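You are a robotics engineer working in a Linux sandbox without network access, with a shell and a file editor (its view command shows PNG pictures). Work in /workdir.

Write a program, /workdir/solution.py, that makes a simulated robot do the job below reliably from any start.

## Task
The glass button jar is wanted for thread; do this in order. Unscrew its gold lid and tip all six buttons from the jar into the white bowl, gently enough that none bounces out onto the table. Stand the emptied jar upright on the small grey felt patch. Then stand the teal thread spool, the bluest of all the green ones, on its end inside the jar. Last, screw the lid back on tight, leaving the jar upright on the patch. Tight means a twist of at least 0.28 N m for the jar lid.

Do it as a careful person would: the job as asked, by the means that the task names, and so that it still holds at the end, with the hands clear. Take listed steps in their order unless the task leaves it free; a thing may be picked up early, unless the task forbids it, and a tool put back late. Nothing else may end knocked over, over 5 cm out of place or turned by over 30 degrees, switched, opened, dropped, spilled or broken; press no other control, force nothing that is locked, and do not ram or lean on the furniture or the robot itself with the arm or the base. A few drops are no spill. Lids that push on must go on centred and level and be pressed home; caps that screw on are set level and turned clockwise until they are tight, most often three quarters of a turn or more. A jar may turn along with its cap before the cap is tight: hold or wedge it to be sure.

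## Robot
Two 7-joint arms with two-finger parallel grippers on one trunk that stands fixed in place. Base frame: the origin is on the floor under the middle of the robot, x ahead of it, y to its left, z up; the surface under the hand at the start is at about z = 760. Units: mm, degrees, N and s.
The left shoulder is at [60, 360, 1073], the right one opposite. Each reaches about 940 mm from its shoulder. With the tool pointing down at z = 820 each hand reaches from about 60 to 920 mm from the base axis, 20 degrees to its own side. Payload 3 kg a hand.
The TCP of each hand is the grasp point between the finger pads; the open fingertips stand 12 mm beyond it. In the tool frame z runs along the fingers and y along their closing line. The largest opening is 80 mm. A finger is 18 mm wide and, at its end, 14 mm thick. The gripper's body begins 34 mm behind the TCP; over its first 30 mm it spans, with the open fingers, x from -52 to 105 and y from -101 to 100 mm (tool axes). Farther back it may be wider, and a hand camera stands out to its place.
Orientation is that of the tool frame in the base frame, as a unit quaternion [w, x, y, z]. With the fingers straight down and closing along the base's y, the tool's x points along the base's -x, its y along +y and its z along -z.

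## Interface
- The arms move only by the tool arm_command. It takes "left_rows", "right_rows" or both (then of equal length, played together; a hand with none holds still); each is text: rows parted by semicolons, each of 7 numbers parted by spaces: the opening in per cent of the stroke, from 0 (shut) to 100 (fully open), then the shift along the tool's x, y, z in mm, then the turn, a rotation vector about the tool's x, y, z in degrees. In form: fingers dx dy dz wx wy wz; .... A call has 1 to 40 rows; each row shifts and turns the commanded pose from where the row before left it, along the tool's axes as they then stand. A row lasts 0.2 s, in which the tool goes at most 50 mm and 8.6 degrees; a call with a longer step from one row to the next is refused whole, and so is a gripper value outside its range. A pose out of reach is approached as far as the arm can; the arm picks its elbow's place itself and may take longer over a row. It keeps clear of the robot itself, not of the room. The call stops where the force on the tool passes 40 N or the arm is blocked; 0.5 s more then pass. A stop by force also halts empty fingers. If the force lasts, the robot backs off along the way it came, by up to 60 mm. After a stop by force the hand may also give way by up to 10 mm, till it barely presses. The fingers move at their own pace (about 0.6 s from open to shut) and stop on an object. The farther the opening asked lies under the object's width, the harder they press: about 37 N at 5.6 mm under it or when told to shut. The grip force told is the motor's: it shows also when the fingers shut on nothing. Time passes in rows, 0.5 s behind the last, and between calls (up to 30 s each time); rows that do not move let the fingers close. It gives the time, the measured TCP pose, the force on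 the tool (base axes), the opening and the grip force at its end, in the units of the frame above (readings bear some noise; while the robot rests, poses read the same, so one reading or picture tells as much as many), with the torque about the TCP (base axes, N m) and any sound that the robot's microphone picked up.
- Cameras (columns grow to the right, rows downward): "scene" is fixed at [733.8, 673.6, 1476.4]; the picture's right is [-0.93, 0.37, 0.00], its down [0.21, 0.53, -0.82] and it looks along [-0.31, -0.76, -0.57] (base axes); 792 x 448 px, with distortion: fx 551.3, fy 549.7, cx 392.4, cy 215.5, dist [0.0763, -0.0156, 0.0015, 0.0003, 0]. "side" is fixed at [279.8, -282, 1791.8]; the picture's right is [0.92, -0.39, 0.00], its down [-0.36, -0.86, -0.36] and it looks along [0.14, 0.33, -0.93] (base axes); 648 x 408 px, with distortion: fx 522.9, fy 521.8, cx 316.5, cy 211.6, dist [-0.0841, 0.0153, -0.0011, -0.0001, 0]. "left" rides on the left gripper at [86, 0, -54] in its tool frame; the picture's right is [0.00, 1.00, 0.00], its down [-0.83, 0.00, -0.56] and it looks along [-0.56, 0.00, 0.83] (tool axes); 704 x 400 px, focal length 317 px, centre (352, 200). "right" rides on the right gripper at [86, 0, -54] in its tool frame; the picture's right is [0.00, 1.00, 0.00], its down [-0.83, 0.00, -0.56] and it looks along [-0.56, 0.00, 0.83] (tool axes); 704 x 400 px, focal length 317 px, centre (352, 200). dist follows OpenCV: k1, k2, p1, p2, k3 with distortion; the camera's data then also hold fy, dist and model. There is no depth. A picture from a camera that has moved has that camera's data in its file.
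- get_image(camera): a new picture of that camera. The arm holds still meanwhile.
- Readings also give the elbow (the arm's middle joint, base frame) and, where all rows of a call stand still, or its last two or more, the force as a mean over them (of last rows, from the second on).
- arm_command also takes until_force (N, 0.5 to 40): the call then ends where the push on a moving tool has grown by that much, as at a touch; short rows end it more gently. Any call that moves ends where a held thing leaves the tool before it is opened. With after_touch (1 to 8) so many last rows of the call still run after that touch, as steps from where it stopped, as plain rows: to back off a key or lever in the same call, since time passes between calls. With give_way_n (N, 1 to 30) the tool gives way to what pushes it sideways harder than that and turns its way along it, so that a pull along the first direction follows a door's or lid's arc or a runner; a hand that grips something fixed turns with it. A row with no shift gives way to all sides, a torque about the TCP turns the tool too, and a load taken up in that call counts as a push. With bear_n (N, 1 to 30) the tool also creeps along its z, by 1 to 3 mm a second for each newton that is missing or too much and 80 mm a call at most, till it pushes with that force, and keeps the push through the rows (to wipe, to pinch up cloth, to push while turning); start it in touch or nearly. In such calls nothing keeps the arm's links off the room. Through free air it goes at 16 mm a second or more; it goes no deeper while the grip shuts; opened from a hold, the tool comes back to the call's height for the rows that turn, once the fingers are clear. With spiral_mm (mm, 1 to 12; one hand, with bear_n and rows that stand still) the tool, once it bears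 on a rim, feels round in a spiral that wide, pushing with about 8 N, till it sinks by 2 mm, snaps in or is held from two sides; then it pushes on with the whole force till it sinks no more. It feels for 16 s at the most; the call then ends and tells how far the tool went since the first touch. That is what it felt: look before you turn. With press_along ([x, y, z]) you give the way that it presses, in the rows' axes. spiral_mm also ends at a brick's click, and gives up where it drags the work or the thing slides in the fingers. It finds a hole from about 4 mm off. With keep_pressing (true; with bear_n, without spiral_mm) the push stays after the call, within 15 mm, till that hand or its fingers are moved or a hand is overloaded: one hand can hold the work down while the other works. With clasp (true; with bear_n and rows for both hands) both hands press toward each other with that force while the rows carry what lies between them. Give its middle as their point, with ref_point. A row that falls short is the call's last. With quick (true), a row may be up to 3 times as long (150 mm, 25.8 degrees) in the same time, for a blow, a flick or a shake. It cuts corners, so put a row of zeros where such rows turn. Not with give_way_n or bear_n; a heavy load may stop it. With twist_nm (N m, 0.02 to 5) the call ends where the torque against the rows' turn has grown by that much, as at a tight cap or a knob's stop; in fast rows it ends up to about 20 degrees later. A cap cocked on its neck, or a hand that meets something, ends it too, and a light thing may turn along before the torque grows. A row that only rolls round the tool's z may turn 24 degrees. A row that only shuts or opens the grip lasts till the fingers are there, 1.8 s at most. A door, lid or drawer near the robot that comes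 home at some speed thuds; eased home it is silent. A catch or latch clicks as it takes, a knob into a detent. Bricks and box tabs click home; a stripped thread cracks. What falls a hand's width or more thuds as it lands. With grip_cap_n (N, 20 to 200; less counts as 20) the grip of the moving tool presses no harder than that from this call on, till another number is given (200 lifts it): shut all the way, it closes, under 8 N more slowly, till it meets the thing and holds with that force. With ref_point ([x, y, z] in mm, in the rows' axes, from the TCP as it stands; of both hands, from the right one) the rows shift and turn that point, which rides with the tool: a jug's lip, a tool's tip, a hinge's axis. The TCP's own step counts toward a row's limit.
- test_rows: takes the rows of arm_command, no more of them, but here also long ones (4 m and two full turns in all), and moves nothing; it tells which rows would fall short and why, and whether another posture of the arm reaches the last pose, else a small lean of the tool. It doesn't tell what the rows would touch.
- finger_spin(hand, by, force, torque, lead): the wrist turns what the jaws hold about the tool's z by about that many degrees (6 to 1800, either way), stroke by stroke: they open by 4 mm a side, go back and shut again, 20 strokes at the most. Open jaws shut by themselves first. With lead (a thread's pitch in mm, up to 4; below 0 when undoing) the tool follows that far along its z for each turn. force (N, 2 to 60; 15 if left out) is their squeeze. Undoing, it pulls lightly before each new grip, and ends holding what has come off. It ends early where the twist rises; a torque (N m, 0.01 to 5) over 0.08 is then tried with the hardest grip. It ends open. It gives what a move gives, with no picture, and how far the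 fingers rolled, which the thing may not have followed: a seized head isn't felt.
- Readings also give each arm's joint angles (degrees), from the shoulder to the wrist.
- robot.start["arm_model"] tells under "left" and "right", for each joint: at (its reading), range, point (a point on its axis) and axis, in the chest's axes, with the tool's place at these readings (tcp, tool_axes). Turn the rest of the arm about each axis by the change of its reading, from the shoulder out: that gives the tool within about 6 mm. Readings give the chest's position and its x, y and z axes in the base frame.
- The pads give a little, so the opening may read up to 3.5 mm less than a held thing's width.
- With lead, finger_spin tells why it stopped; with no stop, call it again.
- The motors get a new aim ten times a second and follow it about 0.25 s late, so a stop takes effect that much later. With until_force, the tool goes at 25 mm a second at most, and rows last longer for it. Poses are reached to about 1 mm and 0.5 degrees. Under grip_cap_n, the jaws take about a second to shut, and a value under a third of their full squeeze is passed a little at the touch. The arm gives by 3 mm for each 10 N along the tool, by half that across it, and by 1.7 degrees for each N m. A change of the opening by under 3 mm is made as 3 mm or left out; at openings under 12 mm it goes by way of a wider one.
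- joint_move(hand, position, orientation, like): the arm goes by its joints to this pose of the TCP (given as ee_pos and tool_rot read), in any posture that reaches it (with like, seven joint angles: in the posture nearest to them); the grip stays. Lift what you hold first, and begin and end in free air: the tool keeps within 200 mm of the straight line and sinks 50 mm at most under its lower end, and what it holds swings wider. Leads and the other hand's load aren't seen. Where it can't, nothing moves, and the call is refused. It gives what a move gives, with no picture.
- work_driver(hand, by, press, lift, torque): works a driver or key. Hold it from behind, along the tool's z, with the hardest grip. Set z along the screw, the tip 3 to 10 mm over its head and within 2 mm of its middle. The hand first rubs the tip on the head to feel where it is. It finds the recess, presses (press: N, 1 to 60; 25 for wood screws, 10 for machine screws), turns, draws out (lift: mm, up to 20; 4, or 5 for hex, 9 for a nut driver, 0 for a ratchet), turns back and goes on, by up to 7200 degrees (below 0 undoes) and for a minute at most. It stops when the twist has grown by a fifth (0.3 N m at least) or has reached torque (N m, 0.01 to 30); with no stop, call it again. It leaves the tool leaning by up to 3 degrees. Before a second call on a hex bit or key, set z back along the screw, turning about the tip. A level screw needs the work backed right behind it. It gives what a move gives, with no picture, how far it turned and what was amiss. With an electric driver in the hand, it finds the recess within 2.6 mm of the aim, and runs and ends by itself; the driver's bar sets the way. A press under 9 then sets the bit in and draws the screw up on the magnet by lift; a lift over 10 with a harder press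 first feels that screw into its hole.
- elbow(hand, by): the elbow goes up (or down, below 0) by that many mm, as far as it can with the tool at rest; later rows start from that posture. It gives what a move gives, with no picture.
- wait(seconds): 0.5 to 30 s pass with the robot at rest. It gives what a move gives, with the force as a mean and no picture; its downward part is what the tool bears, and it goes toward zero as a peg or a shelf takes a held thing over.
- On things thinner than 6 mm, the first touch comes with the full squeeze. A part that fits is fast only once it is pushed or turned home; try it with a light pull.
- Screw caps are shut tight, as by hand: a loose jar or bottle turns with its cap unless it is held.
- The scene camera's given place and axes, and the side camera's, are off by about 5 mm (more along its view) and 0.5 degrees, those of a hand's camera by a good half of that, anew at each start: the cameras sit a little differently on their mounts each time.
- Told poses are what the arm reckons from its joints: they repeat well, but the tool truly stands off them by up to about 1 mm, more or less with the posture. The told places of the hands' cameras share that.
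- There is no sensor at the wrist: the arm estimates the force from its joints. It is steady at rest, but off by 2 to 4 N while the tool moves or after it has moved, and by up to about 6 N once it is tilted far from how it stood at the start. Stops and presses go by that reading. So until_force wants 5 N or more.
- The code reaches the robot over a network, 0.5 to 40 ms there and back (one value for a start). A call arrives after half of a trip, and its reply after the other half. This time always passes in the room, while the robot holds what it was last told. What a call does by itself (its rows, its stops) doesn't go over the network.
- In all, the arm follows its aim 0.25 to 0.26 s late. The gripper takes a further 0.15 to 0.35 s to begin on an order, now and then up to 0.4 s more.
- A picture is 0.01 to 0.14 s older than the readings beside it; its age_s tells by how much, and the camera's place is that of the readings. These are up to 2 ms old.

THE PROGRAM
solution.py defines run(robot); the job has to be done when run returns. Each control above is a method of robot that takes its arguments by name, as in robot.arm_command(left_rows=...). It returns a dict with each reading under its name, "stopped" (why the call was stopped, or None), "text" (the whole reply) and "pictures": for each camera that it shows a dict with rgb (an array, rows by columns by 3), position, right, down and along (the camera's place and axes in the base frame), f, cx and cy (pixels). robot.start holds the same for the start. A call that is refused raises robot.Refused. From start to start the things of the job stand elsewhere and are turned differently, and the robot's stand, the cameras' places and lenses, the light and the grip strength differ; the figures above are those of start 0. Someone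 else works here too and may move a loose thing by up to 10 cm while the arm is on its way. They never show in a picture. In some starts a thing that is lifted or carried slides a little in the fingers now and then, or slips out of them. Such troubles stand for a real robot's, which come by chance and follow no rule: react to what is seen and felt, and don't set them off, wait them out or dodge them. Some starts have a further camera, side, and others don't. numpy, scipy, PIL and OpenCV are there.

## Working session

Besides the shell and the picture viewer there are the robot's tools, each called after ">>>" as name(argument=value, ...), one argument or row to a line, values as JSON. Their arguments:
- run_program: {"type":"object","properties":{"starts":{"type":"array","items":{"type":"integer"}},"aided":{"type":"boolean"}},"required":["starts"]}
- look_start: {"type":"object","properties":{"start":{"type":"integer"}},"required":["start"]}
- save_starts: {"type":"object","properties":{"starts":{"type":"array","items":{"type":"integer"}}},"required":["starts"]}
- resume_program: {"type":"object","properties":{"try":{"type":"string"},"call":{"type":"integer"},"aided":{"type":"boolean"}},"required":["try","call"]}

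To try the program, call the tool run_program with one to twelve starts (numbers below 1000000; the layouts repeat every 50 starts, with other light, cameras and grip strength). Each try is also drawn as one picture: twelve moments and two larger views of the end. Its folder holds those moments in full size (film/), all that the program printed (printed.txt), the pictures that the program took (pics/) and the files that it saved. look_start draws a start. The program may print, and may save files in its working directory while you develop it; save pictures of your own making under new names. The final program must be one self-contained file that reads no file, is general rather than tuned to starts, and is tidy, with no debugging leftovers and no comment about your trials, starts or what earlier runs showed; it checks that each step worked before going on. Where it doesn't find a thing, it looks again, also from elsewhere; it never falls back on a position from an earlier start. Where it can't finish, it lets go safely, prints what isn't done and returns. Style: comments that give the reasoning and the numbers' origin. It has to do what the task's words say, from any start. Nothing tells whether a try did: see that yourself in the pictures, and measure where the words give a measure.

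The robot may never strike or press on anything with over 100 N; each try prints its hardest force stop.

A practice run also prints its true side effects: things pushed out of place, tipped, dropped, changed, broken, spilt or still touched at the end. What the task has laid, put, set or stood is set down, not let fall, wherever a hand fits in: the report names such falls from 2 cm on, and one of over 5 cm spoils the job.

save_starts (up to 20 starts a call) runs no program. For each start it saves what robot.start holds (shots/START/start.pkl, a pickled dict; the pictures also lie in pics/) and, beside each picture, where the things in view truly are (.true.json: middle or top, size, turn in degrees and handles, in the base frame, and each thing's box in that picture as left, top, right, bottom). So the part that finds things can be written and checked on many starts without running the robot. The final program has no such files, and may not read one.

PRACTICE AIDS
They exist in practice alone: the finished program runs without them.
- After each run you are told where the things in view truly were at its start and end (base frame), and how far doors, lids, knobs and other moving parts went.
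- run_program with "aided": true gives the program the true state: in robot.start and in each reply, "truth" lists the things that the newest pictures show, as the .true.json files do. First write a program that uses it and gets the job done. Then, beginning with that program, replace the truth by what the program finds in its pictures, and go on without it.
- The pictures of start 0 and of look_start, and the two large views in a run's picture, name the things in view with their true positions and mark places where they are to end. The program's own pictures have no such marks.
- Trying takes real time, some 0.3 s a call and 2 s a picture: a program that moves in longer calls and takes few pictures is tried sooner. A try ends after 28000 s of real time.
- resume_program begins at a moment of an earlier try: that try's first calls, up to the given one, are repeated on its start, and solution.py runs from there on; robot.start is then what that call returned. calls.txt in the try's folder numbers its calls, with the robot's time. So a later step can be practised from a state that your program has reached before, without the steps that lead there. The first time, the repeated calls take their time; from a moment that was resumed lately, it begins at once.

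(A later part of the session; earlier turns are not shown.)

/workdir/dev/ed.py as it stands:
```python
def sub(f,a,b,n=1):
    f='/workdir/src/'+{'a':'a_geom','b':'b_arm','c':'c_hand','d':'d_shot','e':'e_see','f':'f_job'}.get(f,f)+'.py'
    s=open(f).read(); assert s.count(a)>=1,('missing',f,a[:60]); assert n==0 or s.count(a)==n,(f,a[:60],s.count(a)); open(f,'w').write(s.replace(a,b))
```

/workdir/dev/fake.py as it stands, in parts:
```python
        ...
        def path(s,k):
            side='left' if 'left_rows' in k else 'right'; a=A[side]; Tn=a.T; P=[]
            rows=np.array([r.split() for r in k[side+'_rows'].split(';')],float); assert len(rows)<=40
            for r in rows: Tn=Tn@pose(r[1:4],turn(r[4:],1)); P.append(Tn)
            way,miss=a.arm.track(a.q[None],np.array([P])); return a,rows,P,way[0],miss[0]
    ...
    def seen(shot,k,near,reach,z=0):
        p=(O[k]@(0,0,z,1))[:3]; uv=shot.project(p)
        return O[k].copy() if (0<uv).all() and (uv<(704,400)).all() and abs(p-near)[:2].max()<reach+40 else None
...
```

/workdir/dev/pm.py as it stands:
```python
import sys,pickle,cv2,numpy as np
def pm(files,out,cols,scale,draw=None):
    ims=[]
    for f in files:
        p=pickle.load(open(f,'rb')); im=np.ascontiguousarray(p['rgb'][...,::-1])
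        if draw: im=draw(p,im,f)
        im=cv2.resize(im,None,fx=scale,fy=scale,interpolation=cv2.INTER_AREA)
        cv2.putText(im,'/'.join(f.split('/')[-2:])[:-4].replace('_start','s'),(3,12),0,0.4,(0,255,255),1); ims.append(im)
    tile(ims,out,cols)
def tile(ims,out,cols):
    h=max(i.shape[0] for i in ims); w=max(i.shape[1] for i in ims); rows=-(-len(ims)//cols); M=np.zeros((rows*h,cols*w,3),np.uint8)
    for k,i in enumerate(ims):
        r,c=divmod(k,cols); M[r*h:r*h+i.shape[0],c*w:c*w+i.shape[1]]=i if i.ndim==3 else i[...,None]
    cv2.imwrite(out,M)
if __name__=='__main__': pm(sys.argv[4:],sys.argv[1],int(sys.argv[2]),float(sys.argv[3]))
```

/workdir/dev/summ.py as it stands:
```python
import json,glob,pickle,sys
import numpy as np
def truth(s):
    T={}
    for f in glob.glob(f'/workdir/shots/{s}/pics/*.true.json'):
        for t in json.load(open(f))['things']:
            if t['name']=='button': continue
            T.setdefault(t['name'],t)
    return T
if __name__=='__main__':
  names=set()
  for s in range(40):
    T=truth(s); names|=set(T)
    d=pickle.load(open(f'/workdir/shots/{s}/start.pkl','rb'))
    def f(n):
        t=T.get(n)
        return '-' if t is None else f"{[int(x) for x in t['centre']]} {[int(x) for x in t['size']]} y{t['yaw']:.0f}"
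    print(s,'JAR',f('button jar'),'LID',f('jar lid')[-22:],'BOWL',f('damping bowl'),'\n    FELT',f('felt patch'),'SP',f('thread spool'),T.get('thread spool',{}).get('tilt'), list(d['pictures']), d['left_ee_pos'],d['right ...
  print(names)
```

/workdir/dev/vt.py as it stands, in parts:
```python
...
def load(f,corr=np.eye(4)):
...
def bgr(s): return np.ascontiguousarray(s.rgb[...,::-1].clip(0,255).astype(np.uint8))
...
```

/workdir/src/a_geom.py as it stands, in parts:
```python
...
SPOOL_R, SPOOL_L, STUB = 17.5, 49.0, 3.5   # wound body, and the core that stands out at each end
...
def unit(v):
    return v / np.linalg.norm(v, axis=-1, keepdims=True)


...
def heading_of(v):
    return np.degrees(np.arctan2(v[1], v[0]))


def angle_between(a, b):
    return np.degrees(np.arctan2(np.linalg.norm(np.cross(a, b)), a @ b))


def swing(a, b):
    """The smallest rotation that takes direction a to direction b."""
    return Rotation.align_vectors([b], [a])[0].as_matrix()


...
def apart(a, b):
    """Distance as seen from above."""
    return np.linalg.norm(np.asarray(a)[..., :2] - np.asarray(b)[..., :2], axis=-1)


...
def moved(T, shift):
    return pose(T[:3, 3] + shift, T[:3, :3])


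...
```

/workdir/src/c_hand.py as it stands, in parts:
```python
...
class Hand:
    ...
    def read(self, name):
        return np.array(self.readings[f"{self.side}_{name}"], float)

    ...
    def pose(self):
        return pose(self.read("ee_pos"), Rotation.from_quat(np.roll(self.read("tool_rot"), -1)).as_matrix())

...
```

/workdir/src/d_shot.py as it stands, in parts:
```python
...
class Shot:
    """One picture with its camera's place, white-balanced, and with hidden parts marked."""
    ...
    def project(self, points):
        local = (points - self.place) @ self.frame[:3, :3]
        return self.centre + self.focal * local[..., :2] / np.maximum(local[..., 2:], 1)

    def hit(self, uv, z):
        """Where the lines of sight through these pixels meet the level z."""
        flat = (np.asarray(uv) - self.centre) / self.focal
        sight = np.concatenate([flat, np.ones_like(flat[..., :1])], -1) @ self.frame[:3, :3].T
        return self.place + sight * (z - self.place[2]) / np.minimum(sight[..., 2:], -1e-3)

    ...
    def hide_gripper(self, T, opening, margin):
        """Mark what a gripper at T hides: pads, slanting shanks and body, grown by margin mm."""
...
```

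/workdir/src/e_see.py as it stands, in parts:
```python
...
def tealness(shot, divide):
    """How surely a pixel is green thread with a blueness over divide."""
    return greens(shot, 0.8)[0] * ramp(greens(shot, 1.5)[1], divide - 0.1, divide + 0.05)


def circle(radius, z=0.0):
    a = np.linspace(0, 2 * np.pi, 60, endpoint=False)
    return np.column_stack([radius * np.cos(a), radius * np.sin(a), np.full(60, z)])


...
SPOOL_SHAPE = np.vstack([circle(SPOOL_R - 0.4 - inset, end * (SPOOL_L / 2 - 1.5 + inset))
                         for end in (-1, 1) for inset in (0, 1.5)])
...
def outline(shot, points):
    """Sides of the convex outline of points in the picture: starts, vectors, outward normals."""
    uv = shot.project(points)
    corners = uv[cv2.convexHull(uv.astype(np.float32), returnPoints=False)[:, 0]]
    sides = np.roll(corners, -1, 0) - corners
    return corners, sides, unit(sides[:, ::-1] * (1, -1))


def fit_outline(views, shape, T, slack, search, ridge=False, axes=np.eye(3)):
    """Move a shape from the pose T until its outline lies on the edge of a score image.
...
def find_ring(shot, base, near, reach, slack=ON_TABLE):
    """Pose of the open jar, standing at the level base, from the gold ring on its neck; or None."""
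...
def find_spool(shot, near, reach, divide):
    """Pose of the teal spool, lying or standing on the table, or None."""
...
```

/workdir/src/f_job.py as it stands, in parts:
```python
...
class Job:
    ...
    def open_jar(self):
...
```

View /tmp/a.png

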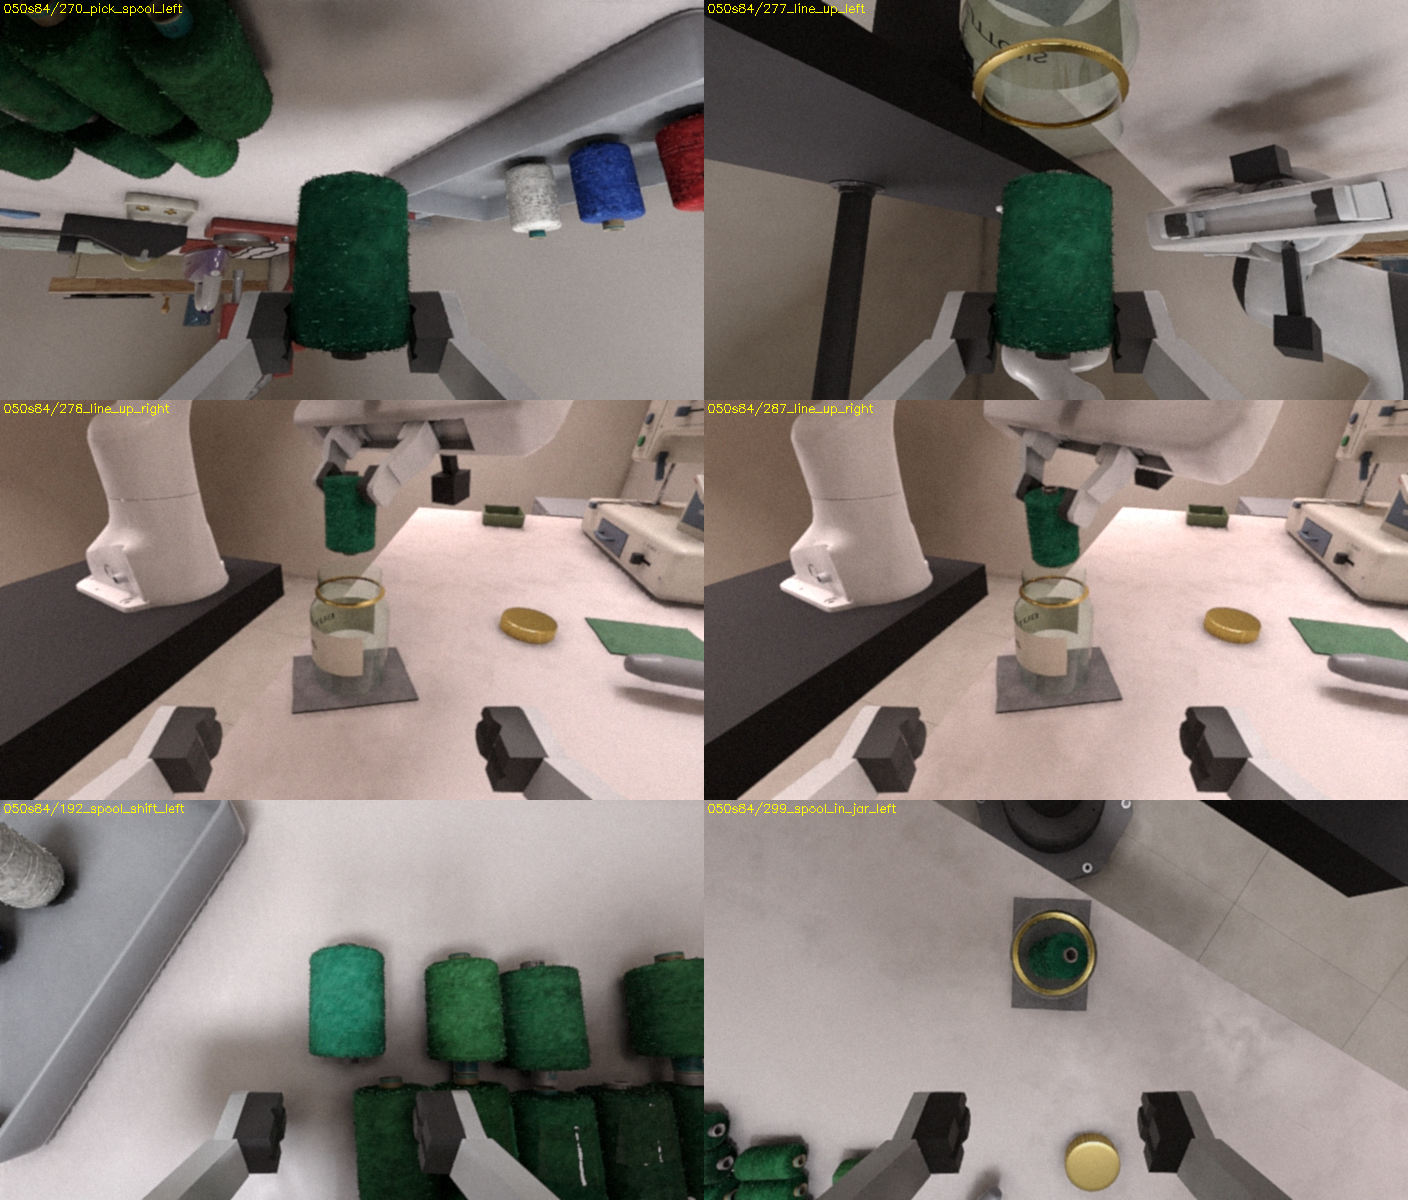

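```bash
cd /workdir && cat dev/vt.py | head -40; python3 - <<'E'
import glob,pickle,re
for d in sorted(glob.glob('runs/0[345]*')):
    fs=sorted(glob.glob(d+'/*line_up_left.pkl'),key=lambda f:int(f.split('/')[-1].split('_')[0]))
    if not fs or d[5:8]<'039': continue
    def tl(f):
        for t in pickle.load(open(f,'rb'))['truth'] or []:
            if t['name']=='thread spool' and t['size'][0]==35: return min(t['tilt'],180-t['tilt'])
    n=int(fs[-1].split('/')[-1].split('_')[0])
    nx=[f for f in sorted(glob.glob(d+'/*spool_in_jar_left.pkl'),key=lambda f:int(f.split('/')[-1].split('_')[0])) if int(f.split('/')[-1].split('_')[0])>n]
    print(d[5:],[tl(f) for f in fs],'->',[tl(f) for f in nx],end=' | ')
E
```

```text
import sys,glob,pickle,re,os
sys.path.insert(0,'/workdir/dev')
exec(''.join(open(f).read() for f in sorted(glob.glob('/workdir/src/[a-e]_*.py'))))
from pm import tile
np.set_printoptions(precision=2,suppress=True,linewidth=170)
_g={}
def load(f,corr=np.eye(4)):
    p=pickle.load(open(f,'rb')); d=os.path.dirname(f); side=f[:-4].split('_')[-1]
    if 'gains' in p: g=p['gains']; corr=p['corr']
    else:
        if (d,side) not in _g: _g[d,side]=table_tint(pickle.load(open(glob.glob(f'{d}/*survey_{side}.pkl')[0],'rb')))
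        g=_g[d,side]
    s=Shot(p,corr,g); s.hide_gripper(p['tcp'],p.get('opening',80),p.get('margin',4)); s.p=p; s.f=f
    s.name='/'.join(f.split('/')[-2:])[:-4].replace('_start','s')
    s.T={}
    for t in p['truth'] or []:
        if t['name']=='thread spool' and t['size'][0]!=35 or t['name']=='felt patch' and t['size'][:2]!=[73,103]: continue
        s.T[t['name']]=dict(t,c=np.array(t['centre'],float))
    return s
def files(pat,runs='01[67]*'): return sorted(glob.glob(f'/workdir/runs/{runs}/{pat}.pkl'))
def bgr(s): return np.ascontiguousarray(s.rgb[...,::-1].clip(0,255).astype(np.uint8))
def lab(im,t): cv2.putText(im,t,(3,12),0,0.4,(0,255,255),1); return im
039_start10 [1, 1, 1, 2, 2] -> [0, 0] | 039_start15 [4, 6, 5, 5, 4] -> [0, 0] | 039_start2 [10, 8, 8] -> [0, 0] | 039_start20 [6, 6, 5, 5, 3] -> [0, 0, 0] | 039_start25 [6, 5, 4, 3, 4] -> [0, 0] | 039_start3 [6, 1, 1] -> [0, 0] | 039_start30 [6, 0, 2, 2, 2] -> [0, 0] | 039_start35 [6, 5] -> [0, 0] | 039_start4 [7, 1] -> [0, 0] | 039_start5 [7, 0, 1] -> [0, 0] | 040_start53 [3, 0] -> [0, 0] | 040_start56 [6, 3] -> [0, 0] | 040_start57 [4, 4, 4] -> [0, 0] | 040_start58 [4, 4, 1] -> [0, 0] | 040_start59 [5, 3, 0] -> [0, 0] | 040_start61 [5, 5, 5] -> [0, 0] | 040_start62 [1, 4, 4] -> [0, 0] | 040_start64 [0, 4, 6] -> [0, 0] | 040_start67 [6, 4, 1, 2] -> [0, 0] | 040_start68 [3, 3, 6, 3, 6, 1, 4] -> [0, 0] | 040_start69 [7, 1, 3] -> [0, 0] | 040_start75 [5, 3, 2] -> [0, 0] | 047_start55 [7, 1, 1] -> [0, 0] | 047_start71 [2, 2, 2] -> [0, 0] | 047_start72 [4, 6, 10, 11, 11] -> [0, 0] | 047_start73 [6, 5] -> [0, 0, 0] | 047_start76 [11, 0, 1] -> [0, 0] | 047_start77 [4, 8] -> [0, 0] | 047_start78 [5, 5, 4] -> [0, 0] | 047_start79 [3, 2] -> [0, 0] | 047_start83 [6, 1, 0, 1, 1] -> [12, 0, 0] | 047_start86 [1, 2, 0] -> [0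, 0] | 047_start87 [4, 6] -> [0, 0] | 049_start50 [6, 3] -> [0, 0] | 049_start51 [5, 0, 1] -> [12, 0, 0, 0] | 049_start52 [1, 2, 2] -> [0, 0] | 049_start54 [10, 1, 1, 1] -> [0, 0] | 049_start60 [9, 2, 1] -> [0, 0] | 049_start63 [6, 2, 0, 1, 1] -> [0, 0] | 049_start65 [6, 4] -> [0, 0] | 049_start79 [4, 2] -> [0, 0] | 050_start66 [1, 3, 2] -> [0, 0] | 050_start70 [6, 6] -> [0, 0] | 050_start74 [6, 5] -> [0, 0] | 050_start79 [4, 2, 1, 1] -> [0, 0] | 050_start80 [3, 2] -> [14, 0, 0] | 050_start81 [3, 4, 5, 6, 7] -> [0, 0] | 050_start82 [6, 1, 1] -> [0, 0] | 050_start84 [4, 6, 9, 11] -> [23, 23, 23, 23, 23, 0, 0] | 050_start85 [2, 1, 2] -> [0, 0] | 050_start88 [6, 3, 3, 3] -> [0, 0] | 050_start89 [5, 1] -> [0, 0] | 
```

```bash
cd /workdir && cat dev/dbg.py | sed -n 1,140p | cut -c1-240
```

```text
# ======== development wrapper (not part of the final program)
import pickle, time, functools, traceback, sys, os
np.set_printoptions(precision=1, suppress=True, linewidth=200)
_real_run = run; J0 = Job
RESUME = None
EXTRA = None
def run(robot):
    logf = open('log.txt', 'w'); posef = open('poses.txt', 'w'); S = dict(n=0, calls=0, depth=0, t=0.0, truth={}, job=None, stack=[])
    def log(*a):
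        print('%4d %6.1f' % (S['calls'], S['t']), '  ' * S['depth'] + ' '.join(str(x) for x in a), file=logf, flush=True)
    globals()['LOG'] = log; globals()['DBG'] = S
    def take_truth(r):
        for t in r.get('truth') or []:
            if t['name'] == 'thread spool' and t['size'][0] != 35 or t['name'] == 'felt patch' and t['size'][:2] != [73, 103]: continue
            S['truth'][t['name']] = t
    take_truth(robot.start)
    class P:
        Refused = robot.Refused
        start = robot.start
        def __getattr__(s, k):
            f = getattr(robot, k)
            def g(**kw):
                S['calls'] += 1
                if k == 'joint_move' and S['job'] is not None:
                    h = getattr(S['job'], kw['hand']); qs = np.linspace(h.q, np.radians(kw['like']), 12)
                    a, ra = h.arm.balls(qs); b, rb = h.other.arm.balls(h.other.q)
                    G = np.linalg.norm(a[:, :, None] - b, axis=-1) - ra[:, None] - rb
                    i = np.unravel_index(G.argmin(), G.shape); S['jm'] = 'gap %.0f (start %.0f end %.0f) links %d %d' % (G.min(), G[0].min(), G[-1].min(), LINK[i[1]], LINK[i[2]])
                    jm = (kw['hand'], h.q, np.radians(kw['like']), h.other.q)
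                    S.setdefault('jms', []).append([jm, False]); pickle.dump(S['jms'], open('jms.pk', 'wb'))
                try: r = f(**kw)
                except robot.Refused as e:
                    S['calls'] -= 1; log('REFUSED', k, str(e)[:200], S.get('jm'))
                    if k == 'joint_move': S['jms'].pop(); pickle.dump(S['jms'], open('jms.pk', 'wb'))
                    raise
                S['t'] = r.get('t', S['t']); S['last'] = r
                if 'left_ee_pos' in r and k != 'test_rows': print(S['calls'], k[:5], *[f"{h[0].upper()} {r[h + '_ee_pos']} o{r[h + '_opening']} F{r[h + '_force']} M{r[h + '_moment']} q{[round(x) for x in r[h + '_joint angles']]}".replace(',
                if k == 'get_image': take_truth(r)
                if k == 'test_rows':
                    if 'fall short' in r['text']: log('test_rows:', r['text'][:160].replace('\n', ' '))
                elif r.get('stopped'): log('STOP', k, str(r['stopped'])[:150], 'F', r['left_force'], r['right_force'])
                for line in r['text'].split('\n'):
                    if k != 'test_rows' and any(w in line for w in ('sound', 'heard', 'out of reach', 'thud', 'click')): log('TEXT', line[:160])
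                return r
            return g
    def short(v):
        if isinstance(v, np.ndarray):
            if v.shape == (4, 4): return 'T%s z%s' % (v[:3, 3], (v[:3, 2] * 100).round().astype(int))
            return str(v) if v.size < 8 else 'arr'
        if isinstance(v, Hand): return v.side
        if isinstance(v, (float, np.floating)): return '%.2f' % v
        if isinstance(v, (list, tuple)): return '[%d]' % len(v) if len(v) > 3 else '(' + ','.join(short(x) for x in v) + ')'
        if isinstance(v, (int, str, bool, np.integer, np.bool_)) or v is None: return str(v)
        return '.'
    def err(name, p):
        t = S['truth'].get(name)
        return '' if t is None or p is None else 'err %s' % (np.array(p[:2]) - t['centre'][:2])
    def trace(owner, name, brief=False):
        f = getattr(owner, name) if not isinstance(owner, dict) else owner[name]
        @functools.wraps(f)
        def g(*a, **k):
            if owner is J0: S['job'] = a[0]
            who = (a[0].side + '.') if owner is Hand else ''
            args = ' '.join(short(x) for x in a[1:])
            if not brief: log(who + name, args); S['depth'] += 1; S['stack'].append(name)
            if owner is J0 and not S['stack'][:-1] and name != 'let_go' and not brief:
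                j = a[0]; rb = j.left.robot; j.left.robot = j.right.robot = None; sh = j.__dict__.pop('shot', None)
                pics = j.left.readings.pop('pictures', None)
                try: pickle.dump(state_of(j), open('state_%d_%s.st' % (S['calls'], name), 'wb'))
                finally: j.left.robot = j.right.robot = rb; j.shot = sh
            t0 = time.process_time()
            try: r = f(*a, **k)
            except Trouble as e:
                log('!!', name, e); raise
            finally:
                if not brief: S['depth'] -= 1; S['stack'].pop()
            dt = time.process_time() - t0
            extra = ''
            if name in ('see_jar', 'see_bowl', 'see_felt', 'see_lid', 'see_spool'):
                j = a[0]; key = name[4:]; p = getattr(j, key); p = p[:3, 3] if p.ndim == 2 else p
                extra = '%s %s' % (p, err(dict(jar='button jar', bowl='damping bowl', felt='felt patch', lid='jar lid', spool='thread spool')[key], p))
            if name == 'calibrate': extra = short(a[1].correction)
            if name == 'fingers': extra = 'opening %.1f' % a[0].read('opening')
            if name == 'feel': extra = short(a[0].pose)
            if brief or r is not None or extra: log((who + name + ' ' + args) if brief else '<' + name, '->', short(r), extra, 'cpu %.1f' % dt if dt > 1 and brief else '')
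            return r
        if isinstance(owner, dict): owner[name] = g
        else: setattr(owner, name, g)
    def state_of(j):
        d = {k: tuple(v._replace(holder=None)) if isinstance(v, Hold) else v for k, v in j.__dict__.items() if k not in ('left', 'right', 'world', 'robot', 'worker', 'holder')}
        hands = {h.side: {k: v for k, v in h.__dict__.items() if k not in ('robot', 'other', 'world', 'readings', 'arm')} for h in (j.left, j.right)}
        return d, hands, j.world.__dict__, dict(arm_model=robot.start.get('arm_model'), **{'chest position': robot.start.get('chest position')})
    for name, f in list(Job.__dict__.items()):
        if callable(f) and name not in QUIET and not name.startswith('__'): trace(Job, name, name in BRIEF)
    for name in ('rank', 'fingers', 'feel', 'try_travel'): trace(Hand, name, True)
    for name in GLOBALS:
        if name in globals(): trace(globals(), name, True)
    shoot = Hand.shoot
    def shoot2(h):
        s = shoot(h); r = S['last']; p = dict(r['pictures'][h.side])
        p.update(truth=r.get('truth'), tcp=h.pose, other=h.other.pose, other_opening=float(h.other.read('opening')), gains=h.gains, corr=np.eye(4) if h.correction is None else h.correction, opening=float(h.read('opening')), margin=4 if h.co
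        name = '%03d_%s_%s.pkl' % (S['calls'], [x for x in S['stack'] if x not in ('locate',)][-1] if S['stack'] else 'x', h.side)
        pickle.dump(p, open(name, 'wb')); log('shot', name); return s
    Hand.shoot = shoot2
    proxy = P()
    try:
        if RESUME:
            d, hands, world, start = pickle.load(open(RESUME[0], 'rb'))
            S['calls'] = int(os.path.basename(RESUME[0]).split('_')[1])
            first = pickle.load(open('/workdir/dev/pics0.pkl', 'rb'))
            P.start = dict(robot.start, **{k: v for k, v in start.items() if v is not None}, pictures=first)
            robot.start.update({k: v for k, v in start.items() if v is not None})
            job = Job(proxy); job.__dict__.update(d); job.world.__dict__.update(world); job.hold = job.hold and Hold(*job.hold)
            for h in (job.left, job.right): h.__dict__.update(hands[h.side])
            if EXTRA: return EXTRA(job, proxy)
            work(job, proxy, RESUME[1])
        else: _real_run(proxy)
    except Exception:
        print(traceback.format_exc()[-900:]); log(traceback.format_exc())
QUIET = ('attempt', 'persist', 'on_felt', 'set_jar', 'set_lid', 'set_spool', 'set_bowl', 'level_paths', 'over_mouth', 'into_mouth', 'free_spots', 'jar_in', 'locate')
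BRIEF = ('spool_grips',)
GLOBALS = ('find_lid', 'find_ring', 'find_bowl', 'find_felt', 'find_spool', 'camera_correction', 'bluest_green', 'fit_outline')
def work(job, robot, first):
    global Job
    keep = Job
    class Skip:
        def __init__(s, r): s.on = False
        def __getattr__(s, k):
            f = getattr(job, k)
            def g():
                if k == first: s.on = True
                if s.on: return f()
            return g if k in ('survey', 'open_jar', 'pour', 'check_empty', 'jar_to_felt', 'spool_to_jar', 'close_jar') else f
    Job = Skip
    _real_run(robot)
```

```bash
cd /workdir && cat > dev/b_spool.py <<'E'
# spool in hand: fit at each line_up pair; compares with true tilt and centre
exec(open('/workdir/dev/vt.py').read())
num=lambda f:int(f.split('/')[-1].split('_')[0])
def cases():
    for d in sorted(glob.glob('/workdir/runs/0[45]*')):
        st=glob.glob(d+'/state_*open_jar.st')
        if not st: continue
        div=pickle.load(open(st[0],'rb'))[0].get('divide') or .55
        for f in sorted(glob.glob(d+'/*line_up_left.pkl'),key=num):
            g=f'{d}/{num(f)+1:03d}_line_up_right.pkl'
            if os.path.exists(g): yield div,f,g
def prep(f,g):
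    a,b=load(f),load(g); b.hide_gripper(a.p['tcp'],a.p['opening'],3)
    jar=a.T['button jar']['c']-49*Z
    r=[find_ring(s,jar[2],jar,30,(5,5,2,.01,.01,.01)) for s in (a,b)]
    if r[0] is None or r[1] is None: return None
    b.frame=moved(b.frame,(r[0]-r[1])[:3,3]); t=a.T['thread spool']
    return a,b,t['c']+r[0][:3,3]-jar,min(t['tilt'],180-t['tilt'])
if __name__=='__main__':
    out=[]
    for div,f,g in cases():
        if any(k in f for k in sys.argv[1:]):
            a,b,c,tilt=prep(f,g)
            views=[(s,tealness(s,div-.15)) for s in (a,b)]
            T,share=fit_outline(views,SPOOL_SHAPE,pose(c),(4,4,4,6,6,6),8)
            print(a.name,tilt,angle_between(T[:3,2],Z).round(1),(a.p['tcp'][:3,:3].T@np.cross(Z,T[:3,2])*57).round(1),(T[:3,3]-c),share)
            for s,v in views:
                u=s.project(c[None])[0].astype(int); h=130 if s is a else 60; k=260/h
                ims=[]
                for im in (bgr(s),np.dstack([(v*255*(.5+.5*s.shown)).astype(np.uint8)]*3)):
                    im=cv2.warpAffine(im,np.array([[k,0,260-k*(u[0]-.5)],[0,k,260-k*(u[1]-.5)]]),(520,520))
                    cv2.polylines(im,[((outline(s,SPOOL_SHAPE@T[:3,:3].T+T[:3,3])[0]-u)*k+260).astype(np.int32)],1,(0,0,255),1); out.append(cv2.resize(im,(380,380),interpolation=cv2.INTER_AREA))
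    cv2.imwrite('/tmp/a.png',np.vstack([np.hstack(out[i:i+4]) for i in range(0,len(out),4)]))
E
python3 dev/b_spool.py 050_start84/277 050_start84/286 047_start72/2 2>&1 | tail -12
```

```text
047s72/289_line_up_left 4 9.9 [-0.9 -9.7  0.7] [0.39 0.62 0.44] 0.6593406593406593
Traceback (most recent call last):
  File "/workdir/dev/b_spool.py", line 23, in <module>
    a,b,c,tilt=prep(f,g)
    ^^^^^^^^^^
TypeError: cannot unpack non-iterable NoneType object
```

```bash
cd /workdir && sed -i 's/        if any(k in f for k in sys.argv\[1:\]):/        if any(k in f for k in sys.argv[1:]) and prep(f,g):/' dev/b_spool.py && python3 dev/b_spool.py 050_start84/277 050_start84/286 047_start72/289 050_start70 2>&1 | tail -12
```

```text
047s72/289_line_up_left 4 9.9 [-0.9 -9.7  0.7] [0.39 0.62 0.44] 0.6593406593406593
050s70/213_line_up_left 6 1.4 [-0.7  0.3  1.2] [ 0.33  0.61 -0.71] 0.6262626262626263
050s70/216_line_up_left 6 1.2 [ 0.3 -1.1 -0.5] [ 0.82  1.01 -0.24] 0.5714285714285714
050s84/277_line_up_left 4 10.0 [-3.7 -8.6  3.2] [-0.07  1.51  0.95] 0.7222222222222222
050s84/286_line_up_left 11 0.1 [ 0.  -0.1  0. ] [0.24 1.52 2.55] 0.6853932584269663
```

View /tmp/a.png

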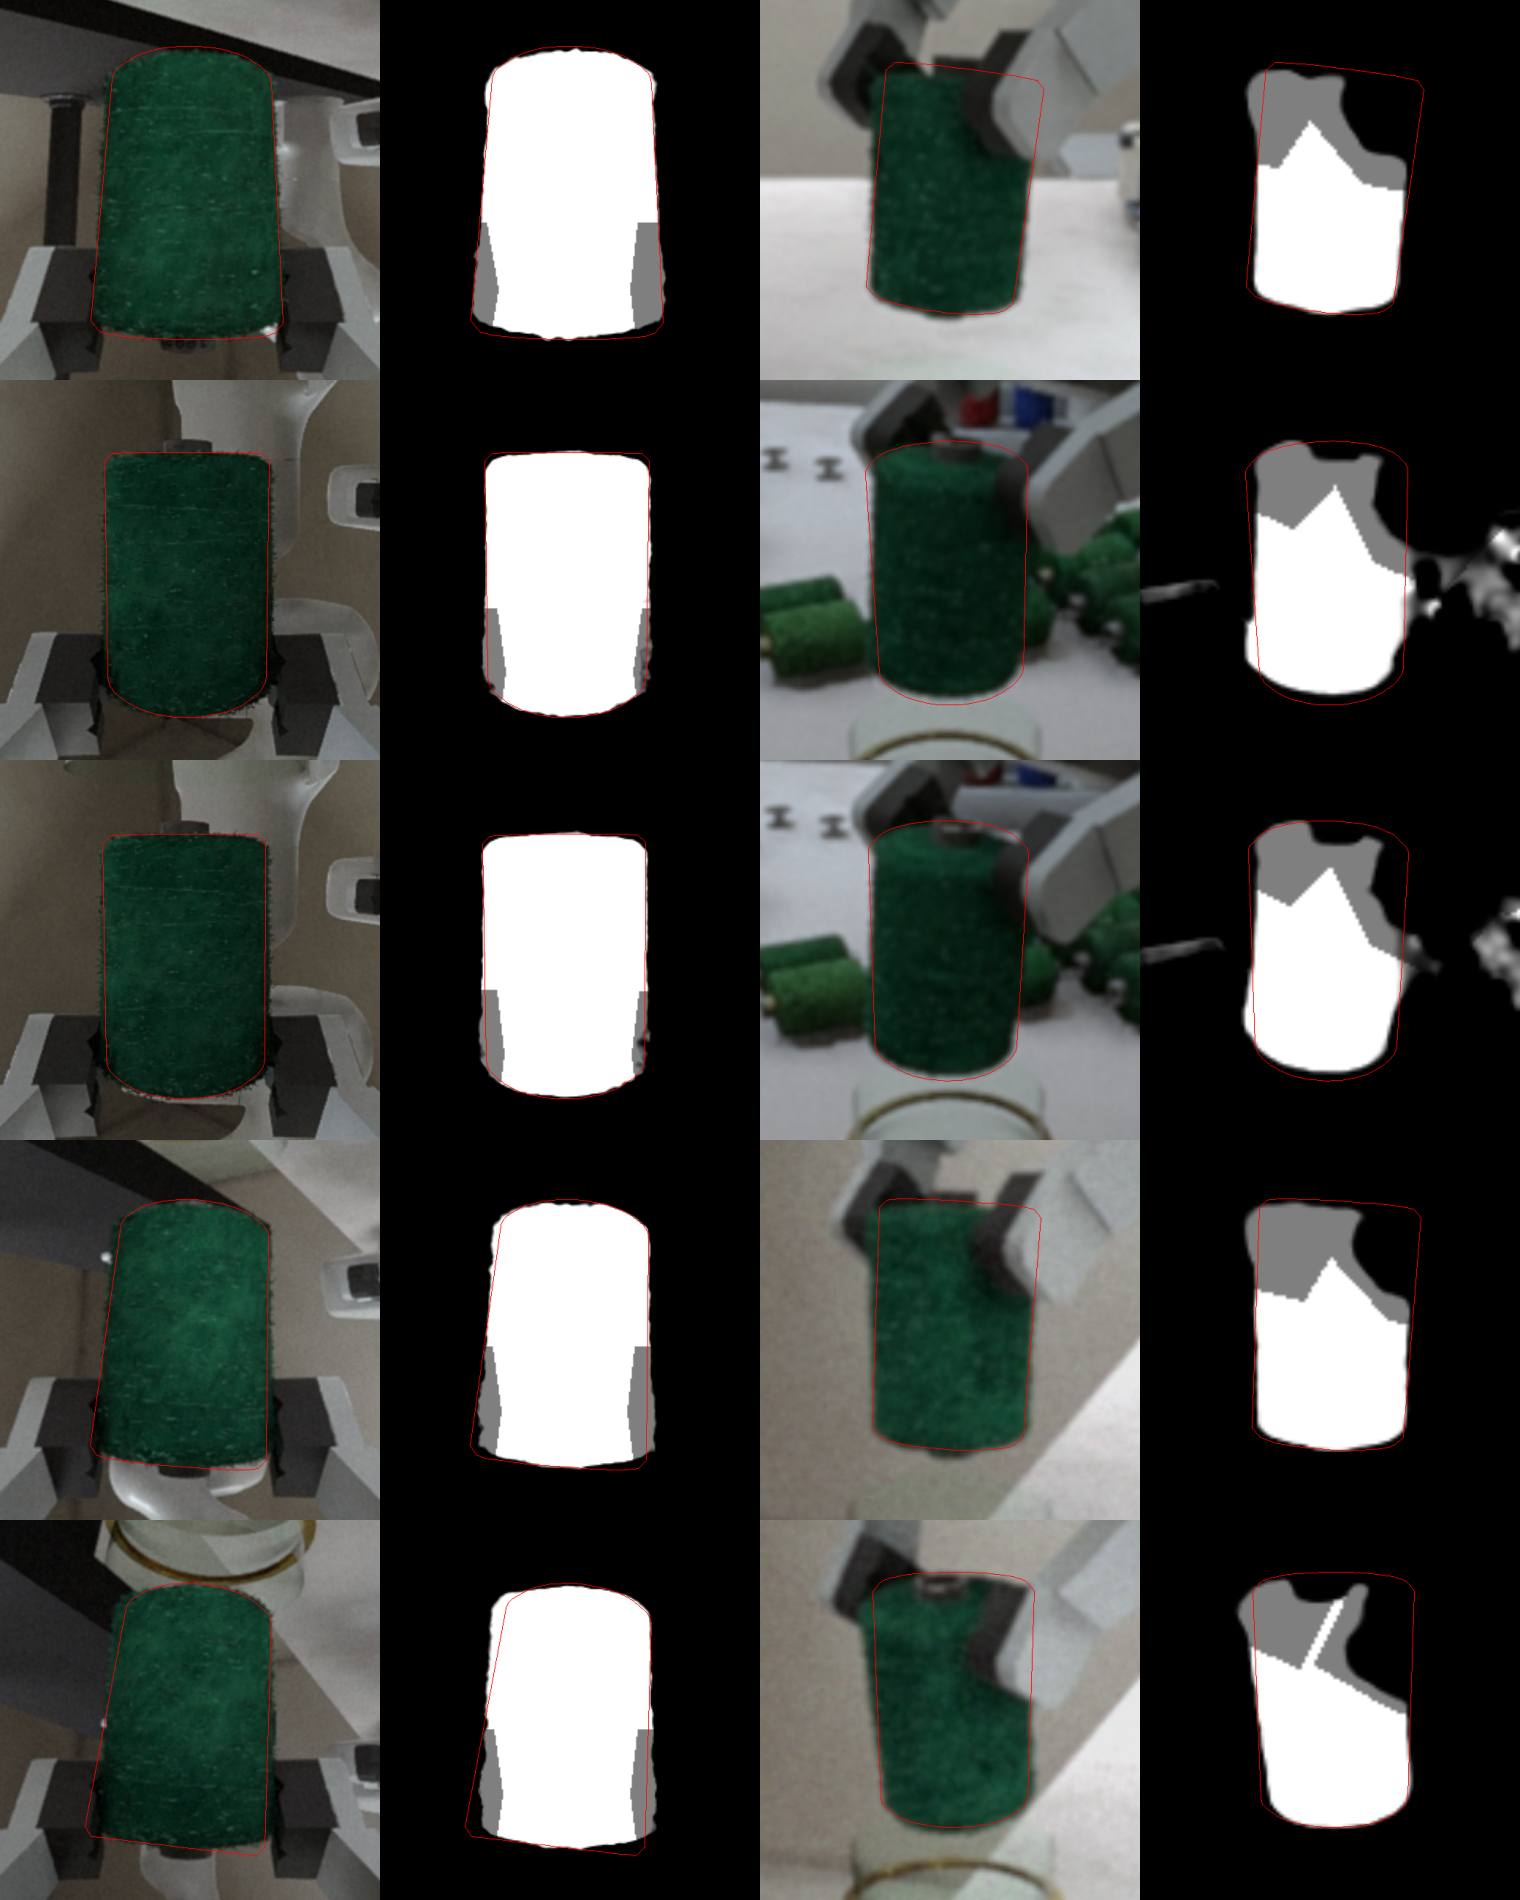

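```bash
cd /workdir && cat > /tmp/mk.py <<'E'
__name__='x'
exec(open('/workdir/dev/b_spool.py').read())
D=[]; seen={}
for div,f,g in cases():
    d=os.path.dirname(f); seen[d]=seen.get(d,0)+1
    if seen[d]>3: continue
    r=prep(f,g)
    if r is None: continue
    a,b,c,tilt=r; V=[]
    for s in (a,b):
        v=(tealness(s,div-.15)*255).astype(np.uint8); s.shown=s.shown.astype(np.uint8); s.rgb=None; tcp=s.p['tcp']; s.p=dict(tcp=tcp); V.append((s,v))
    D.append((a.name,[(s.__dict__,v) for s,v in V],c,tilt))
pickle.dump(D,open('/tmp/spool.pk','wb')); print(len(D))
E
time python3 /tmp/mk.py
cat > /tmp/ev.py <<'E'
import os; os.environ['OMP_NUM_THREADS']=os.environ['OPENBLAS_NUM_THREADS']='1'
exec(open('/workdir/dev/vt.py').read())
D=pickle.load(open('/tmp/spool.pk','rb'))
def shape(r,h,b): return np.vstack([circle(r-b*(1-np.cos(a)),e*(h-b*(1-np.sin(a)))) for e in(-1,1) for a in np.radians((0,45,90))])
def views(V):
    o=[]
    for d,v in V:
        s=Shot.__new__(Shot); s.__dict__.update(d); s.shown=d['shown'].astype(np.float32); o.append((s,v.astype(np.float32)/255))
    return o
def ev(args):
    r,h,b,mode=args; S=SPOOL_SHAPE if r is None else shape(r,h,b); E=[];C=[];SH=[]
    for name,V,c,tilt in D:
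        V=views(V); R=V[0][0].p['tcp'][:3,:3]; y=R[:,1]; up=unit(Z-y*(y@Z)); T=pose(c,swing(Z,up))
        for _ in range(2):
            if mode==0: T,share=fit_outline(V,S,T,(4,4,4,6,6,6),8)
            else: T,share=fit_outline(V,S,T,(4,2,4,1,8,1),6,axes=R)
        E.append(angle_between(T[:3,2],Z)-tilt); C.append(R.T@(T[:3,3]-c)); SH.append(share)
    E=np.array(E); return f"{args} rms {np.sqrt((E**2).mean()):.2f} p90 {np.percentile(abs(E),90):.1f} max {abs(E).max():.1f} c {np.mean(C,0)} sd {np.std(C,0)} share {np.mean(SH):.2f}"
if __name__=='__main__':
    from multiprocessing import Pool
    with Pool(2) as p:
        for r in p.imap(ev,eval(sys.argv[1])): print(r,flush=True)
E
time python3 /tmp/ev.py "[(None,0,0,0),(None,0,0,1),(17.1,24.5,3,1),(17.5,24.5,3,1),(17.5,24,4,1),(17.8,24.5,4,1)]"
```

```text
110
(None, 0, 0, 0) rms 2.42 p90 3.9 max 8.7 c [-0.56 -0.26 -0.67] sd [0.6  0.48 0.77] share 0.76
(None, 0, 0, 1) rms 2.23 p90 3.7 max 8.4 c [-0.52 -0.27 -0.71] sd [0.63 0.48 0.82] share 0.75
(17.1, 24.5, 3, 1) rms 1.65 p90 2.4 max 8.6 c [-0.34 -0.26 -0.56] sd [0.55 0.49 0.57] share 0.82
(17.5, 24.5, 3, 1) rms 1.79 p90 2.6 max 8.4 c [-0.58 -0.1  -0.4 ] sd [0.5  0.52 0.78] share 0.83
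(17.5, 24, 4, 1) rms 1.33 p90 2.2 max 4.2 c [ 0.06 -0.1  -0.97] sd [0.5  0.52 0.56] share 0.88
(17.8, 24.5, 4, 1) rms 1.95 p90 3.3 max 7.2 c [-0.74 -0.09 -0.27] sd [0.52 0.52 0.73] share 0.82
real	0m9.779s
user	0m9.083s
sys	0m0.697s

real	0m44.580s
user	1m25.310s
sys	0m0.716s
```

```bash
cd /workdir && time python3 /tmp/ev.py "[(17.5,24,4,0),(17.5,24,5,1),(17.3,24,4,1),(17.5,23.6,4,1),(17.3,24.2,5,1),(17.3,23.7,3,1),(17.7,24,5,1),(17.5,24.4,5,1),(17.5,24.4,6,1),(17.2,24.4,4,1)]"; grep -n "SPOOL_SHAPE" src/*.py | cut -c1-140
```

```text
(17.5, 24, 4, 0) rms 1.30 p90 2.2 max 4.5 c [ 0.07 -0.09 -0.95] sd [0.49 0.52 0.56] share 0.88
(17.5, 24, 5, 1) rms 1.61 p90 2.7 max 4.8 c [ 0.21 -0.08 -0.92] sd [0.5  0.53 0.74] share 0.79
(17.3, 24, 4, 1) rms 1.47 p90 2.8 max 4.0 c [ 0.18 -0.1  -1.14] sd [0.49 0.51 0.64] share 0.85
(17.5, 23.6, 4, 1) rms 1.65 p90 2.6 max 5.0 c [ 0.39 -0.09 -0.77] sd [0.48 0.52 0.7 ] share 0.80
(17.3, 24.2, 5, 1) rms 1.58 p90 2.6 max 5.1 c [ 0.14 -0.1  -1.22] sd [0.51 0.51 0.71] share 0.81
(17.3, 23.7, 3, 1) rms 1.73 p90 3.0 max 4.7 c [ 0.25 -0.11 -1.07] sd [0.49 0.5  0.61] share 0.87
(17.7, 24, 5, 1) rms 1.75 p90 2.7 max 4.8 c [ 0.16 -0.11 -0.95] sd [0.55 0.53 0.71] share 0.78
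(17.5, 24.4, 5, 1) rms 1.06 p90 1.8 max 3.1 c [-0.11 -0.08 -1.01] sd [0.52 0.51 0.58] share 0.87
(17.5, 24.4, 6, 1) rms 1.54 p90 2.5 max 5.4 c [ 0.03 -0.07 -1.02] sd [0.54 0.53 0.72] share 0.78
(17.2, 24.4, 4, 1) rms 1.16 p90 1.9 max 4.4 c [-0.13 -0.17 -0.83] sd [0.52 0.48 0.56] share 0.89
src/e_see.py:43:SPOOL_SHAPE = np.vstack([circle(SPOOL_R - 0.4 - inset, end * (SPOOL_L / 2 - 1.5 + inset))
src/e_see.py:310:    lying = fit_outline([(shot, teal)], SPOOL_SHAPE, pose(middle, swing(Z, lengthwise)), (5, 5, 0.01, 0.01, 0.01, 15), 6)
src/e_see.py:312:    standing = fit_outline([(shot, teal)], SPOOL_SHAPE, pose(middle), ON_TABLE, 6)
src/e_see.py:387:    itself = ndimage.binary_dilation(shot.cover(SPOOL_SHAPE @ spool[:3, :3].T + spool[:3, 3]), iterations=3)
src/f_job.py:753:        T, share = fit_outline([(shot, tealness(shot, self.divide))], SPOOL_SHAPE, self.spool, ON_TABLE, 8)
src/f_job.py:783:        T, share = fit_outline([(shot, tealness(shot, self.divide - 0.15)) for shot in shots], SPOOL_SHAPE,
real	1m18.185s
user	2m31.039s
sys	0m1.211s
```

```bash
cd /workdir && python3 /tmp/ev.py "[(17.5,24.5,4.5,0),(17.5,24.5,5,0),(17.5,24.5,4.5,1),(17.5,24.5,5,1)]"; for d in runs/0[345]*; do grep -h "see_spool \[85[0-9]\|see_spool \[87[0-9]" $d/log.txt 2>/dev/null | head -1 | grep -q . && { echo $d; grep -E "left.feel T\[8[5-9]|<pick_spool|!! " $d/log.txt | cut -c1-170 | head -8; }; done
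```

```text
(17.5, 24.5, 4.5, 0) rms 0.97 p90 1.5 max 5.0 c [-0.24 -0.08 -0.75] sd [0.5  0.51 0.59] share 0.91
(17.5, 24.5, 5, 0) rms 0.90 p90 1.5 max 3.0 c [-0.17 -0.08 -0.92] sd [0.52 0.52 0.59] share 0.89
(17.5, 24.5, 4.5, 1) rms 1.04 p90 1.7 max 5.0 c [-0.25 -0.09 -0.75] sd [0.5  0.51 0.59] share 0.90
(17.5, 24.5, 5, 1) rms 0.98 p90 1.6 max 3.4 c [-0.18 -0.08 -0.93] sd [0.52 0.51 0.59] share 0.88
```

```bash
cd /workdir && cat > /tmp/ev2.py <<'E'
exec(open('/workdir/dev/vt.py').read())
new=np.vstack([circle(SPOOL_R-5+5*np.cos(a),e*(SPOOL_L/2-5+5*np.sin(a))) for e in(-1,1) for a in np.radians((0,45,90))]); old=SPOOL_SHAPE
R={0:[],1:[]}
for d in sorted(glob.glob('/workdir/runs/0[45]*')):
    st=glob.glob(d+'/state_*open_jar.st')
    if not st: continue
    div=pickle.load(open(st[0],'rb'))[0].get('divide') or .55
    for f in glob.glob(d+'/*see_spool_left.pkl'):
        s=load(f); t=s.T.get('thread spool')
        if not t or np.linalg.norm(s.place-t['c'])>260 or apart(s.hit(s.centre,777),t['c'])>80: continue
        for k,SPOOL_SHAPE in enumerate((old,new)):
            T=find_spool(s,t['c'],110,div)
            if T is None: print('none',k,s.name); continue
            st_=t['tilt'] not in range(80,101)
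            a=0 if st_ else (heading_of(T[:3,2])-t['yaw']-90+90)%180-90
            if (abs(T[2,2])>.5)!=st_: print('kind',k,s.name)
            R[k].append([*(T[:3,3]-t['c'])[:2],a])
for k in R: A=np.array(R[k]); print(len(A),np.sqrt((A**2).mean(0)),abs(A).max(0))
E
python3 /tmp/ev2.py; grep -l "see_spool \[8[57][0-9]" runs/0*/log.txt; grep -h "<see_spool" runs/050_start84/log.txt | head -2
```

```text
none 0 040s57/161_see_spool_left
none 0 040s64/169_see_spool_left
none 0 047s50/400_see_spool_left
none 1 047s50/400_see_spool_left
none 0 049s54/163_see_spool_left
none 1 049s54/163_see_spool_left
none 0 049s60/168_see_spool_left
none 0 050s70/167_see_spool_left
none 0 050s74/166_see_spool_left
142 [1.18 1.55 1.21] [3.44 5.03 6.32]
147 [1.11 1.33 0.78] [2.81 3.76 3.95]
 176  252.9       <see_spool -> None [858.9  38.2 777.5] err [ 0.9 -0.8] 
 189  272.9       <see_spool -> None [875.2  45.6 777.5] err [-0.8 -0.4] 
```

```bash
cd /workdir && python3 - <<'E'
exec(open('dev/ed.py').read())
sub('e','''SPOOL_SHAPE = np.vstack([circle(SPOOL_R - 0.4 - inset, end * (SPOOL_L / 2 - 1.5 + inset))
                         for end in (-1, 1) for inset in (0, 1.5)])
''','''SPOOL_SHAPE = np.vstack([circle(SPOOL_R - inset, end * (SPOOL_L / 2 - short))   # edges rounded by 5 mm
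                         for end in (-1, 1) for inset, short in ((0, 5), (1.5, 1.5), (5, 0))])
''')
import sys; sys.path.insert(0,'dev')
from summ import truth
from collections import defaultdict
D=defaultdict(list)
for n in range(40): D[tuple(int(x) for x in truth(n)['thread spool']['centre'][:2])].append(n)
print(sorted(D.items()))
E
for d in runs/0[345]*; do grep -q "see_spool -> None \[8[5-9]" $d/log.txt 2>/dev/null && { echo $d; grep -E "left.feel T\[8[5-9]|<pick_spool|!! |<see_spool " $d/log.txt | cut -c1-170 | head -7; }; done
```

```text
[((708, 89), [25]), ((708, 139), [2, 11, 33]), ((708, 189), [38]), ((758, 39), [24]), ((758, 89), [5, 9, 12, 16, 18, 27, 28, 29, 35]), ((758, 139), [1, 3, 14, 17, 20, 21, 23, 32, 36]), ((758, 189), [6, 10, 13, 31]), ((808, 89), [15, 30, 37]), ((808, 139), [4, 7, 8, 19, 22, 26]), ((808, 189), [39]), ((858, 39), [0, 34])]
runs/031_start0
 153  228.8       <see_spool -> None [858.5  40.  777.5] err [0.5 1. ] 
 166  248.8       <see_spool -> None [876.6  53.  777.5] err [-1.4  2. ] 
 171  254.4         left.feel T[872.5  60.5 789. ] z[ 35 -57 -74] -> False T[872.7  61.2 790.8] z[ 35 -57 -74] 
 174  258.1     <pick_spool -> False  
 182  269.2       <see_spool -> None [547.5  42.6 777.5] err [-2.5 -0.4] 
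 190  278.2     <pick_spool -> True  
 331  469.4     !! see_felt the felt was not found
runs/033_start0
 166  243.2       <see_spool -> None [860.6  41.7 777.5] err [2.6 2.7] 
 178  261.5       <see_spool -> None [874.1  50.9 777.5] err [-0.9  0.9] 
 183  267.6         left.feel T[869.4  58.6 789. ] z[ 34 -57 -74] -> True T[869.   59.7 791.1] z[ 35 -57 -74] 
 186  271.0     <pick_spool -> False  
 194  281.8       <see_spool -> None [597.9 113.6 777.5] err [-0.1  3.6] 
 203  293.2     <pick_spool -> True  
runs/037_start34
 164  249.4       <see_spool -> None [860.9  40.6 777.5] err [2.9 1.6] 
 177  270.7       <see_spool -> None [875.2  51.5 777.5] err [1.2 1.5] 
 182  277.3         left.feel T[870.   59.9 789. ] z[ 34 -57 -74] -> True T[869.6  60.7 791. ] z[ 34 -58 -74] 
 185  281.4     <pick_spool -> False  
 193  293.4       <see_spool -> None [603.1 108.  777.5] err [2.1 2. ] 
 201  301.9     <pick_spool -> True  
runs/047_start50
 233  342.2     !! jar_to_felt the jar is not on the felt
 233  342.2   !! check_empty the jar is not on the felt
 325  461.4     !! jar_to_felt the jar is not on the felt
 325  461.4   !! check_empty the jar is not on the felt
 372  514.9       <see_spool -> None [857.2  39.9 777.5] err [-0.8  0.9] 
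 384  534.2       <see_spool -> None [876.8  51.6 777.5] err [-1.2  0.6] 
 389  540.9         left.feel T[872.   59.3 789. ] z[ 35 -57 -74] -> True T[870.9  61.7 792.1] z[ 35 -57 -74] 
runs/049_start50
 167  243.6       <see_spool -> None [857.9  39.4 777.5] err [-0.1  0.4] 
 179  262.1       <see_spool -> None [877.   50.8 777.5] err [-1.  -0.2] 
 184  267.7         left.feel T[872.2  58.8 789. ] z[ 35 -57 -74] -> False T[872.7  59.8 791.2] z[ 34 -56 -75] 
 187  271.4     <pick_spool -> False  
 195  282.5       <see_spool -> None [595.8  94.8 777.5] err [-1.2  0.8] 
 203  291.5     <pick_spool -> True  
runs/050_start84
 176  252.9       <see_spool -> None [858.9  38.2 777.5] err [ 0.9 -0.8] 
 189  272.9       <see_spool -> None [875.2  45.6 777.5] err [-0.8 -0.4] 
 194  278.4         left.feel T[869.7  53.6 789. ] z[ 34 -57 -74] -> True T[866.3  58.2 794.5] z[ 34 -57 -74] 
 194  278.4         !! descend the left hand met something
 194  278.4       !! pick_spool the left hand met something
 194  278.4     !! insert_spool the left hand met something
 194  278.4   !! spool_to_jar the left hand met something
```

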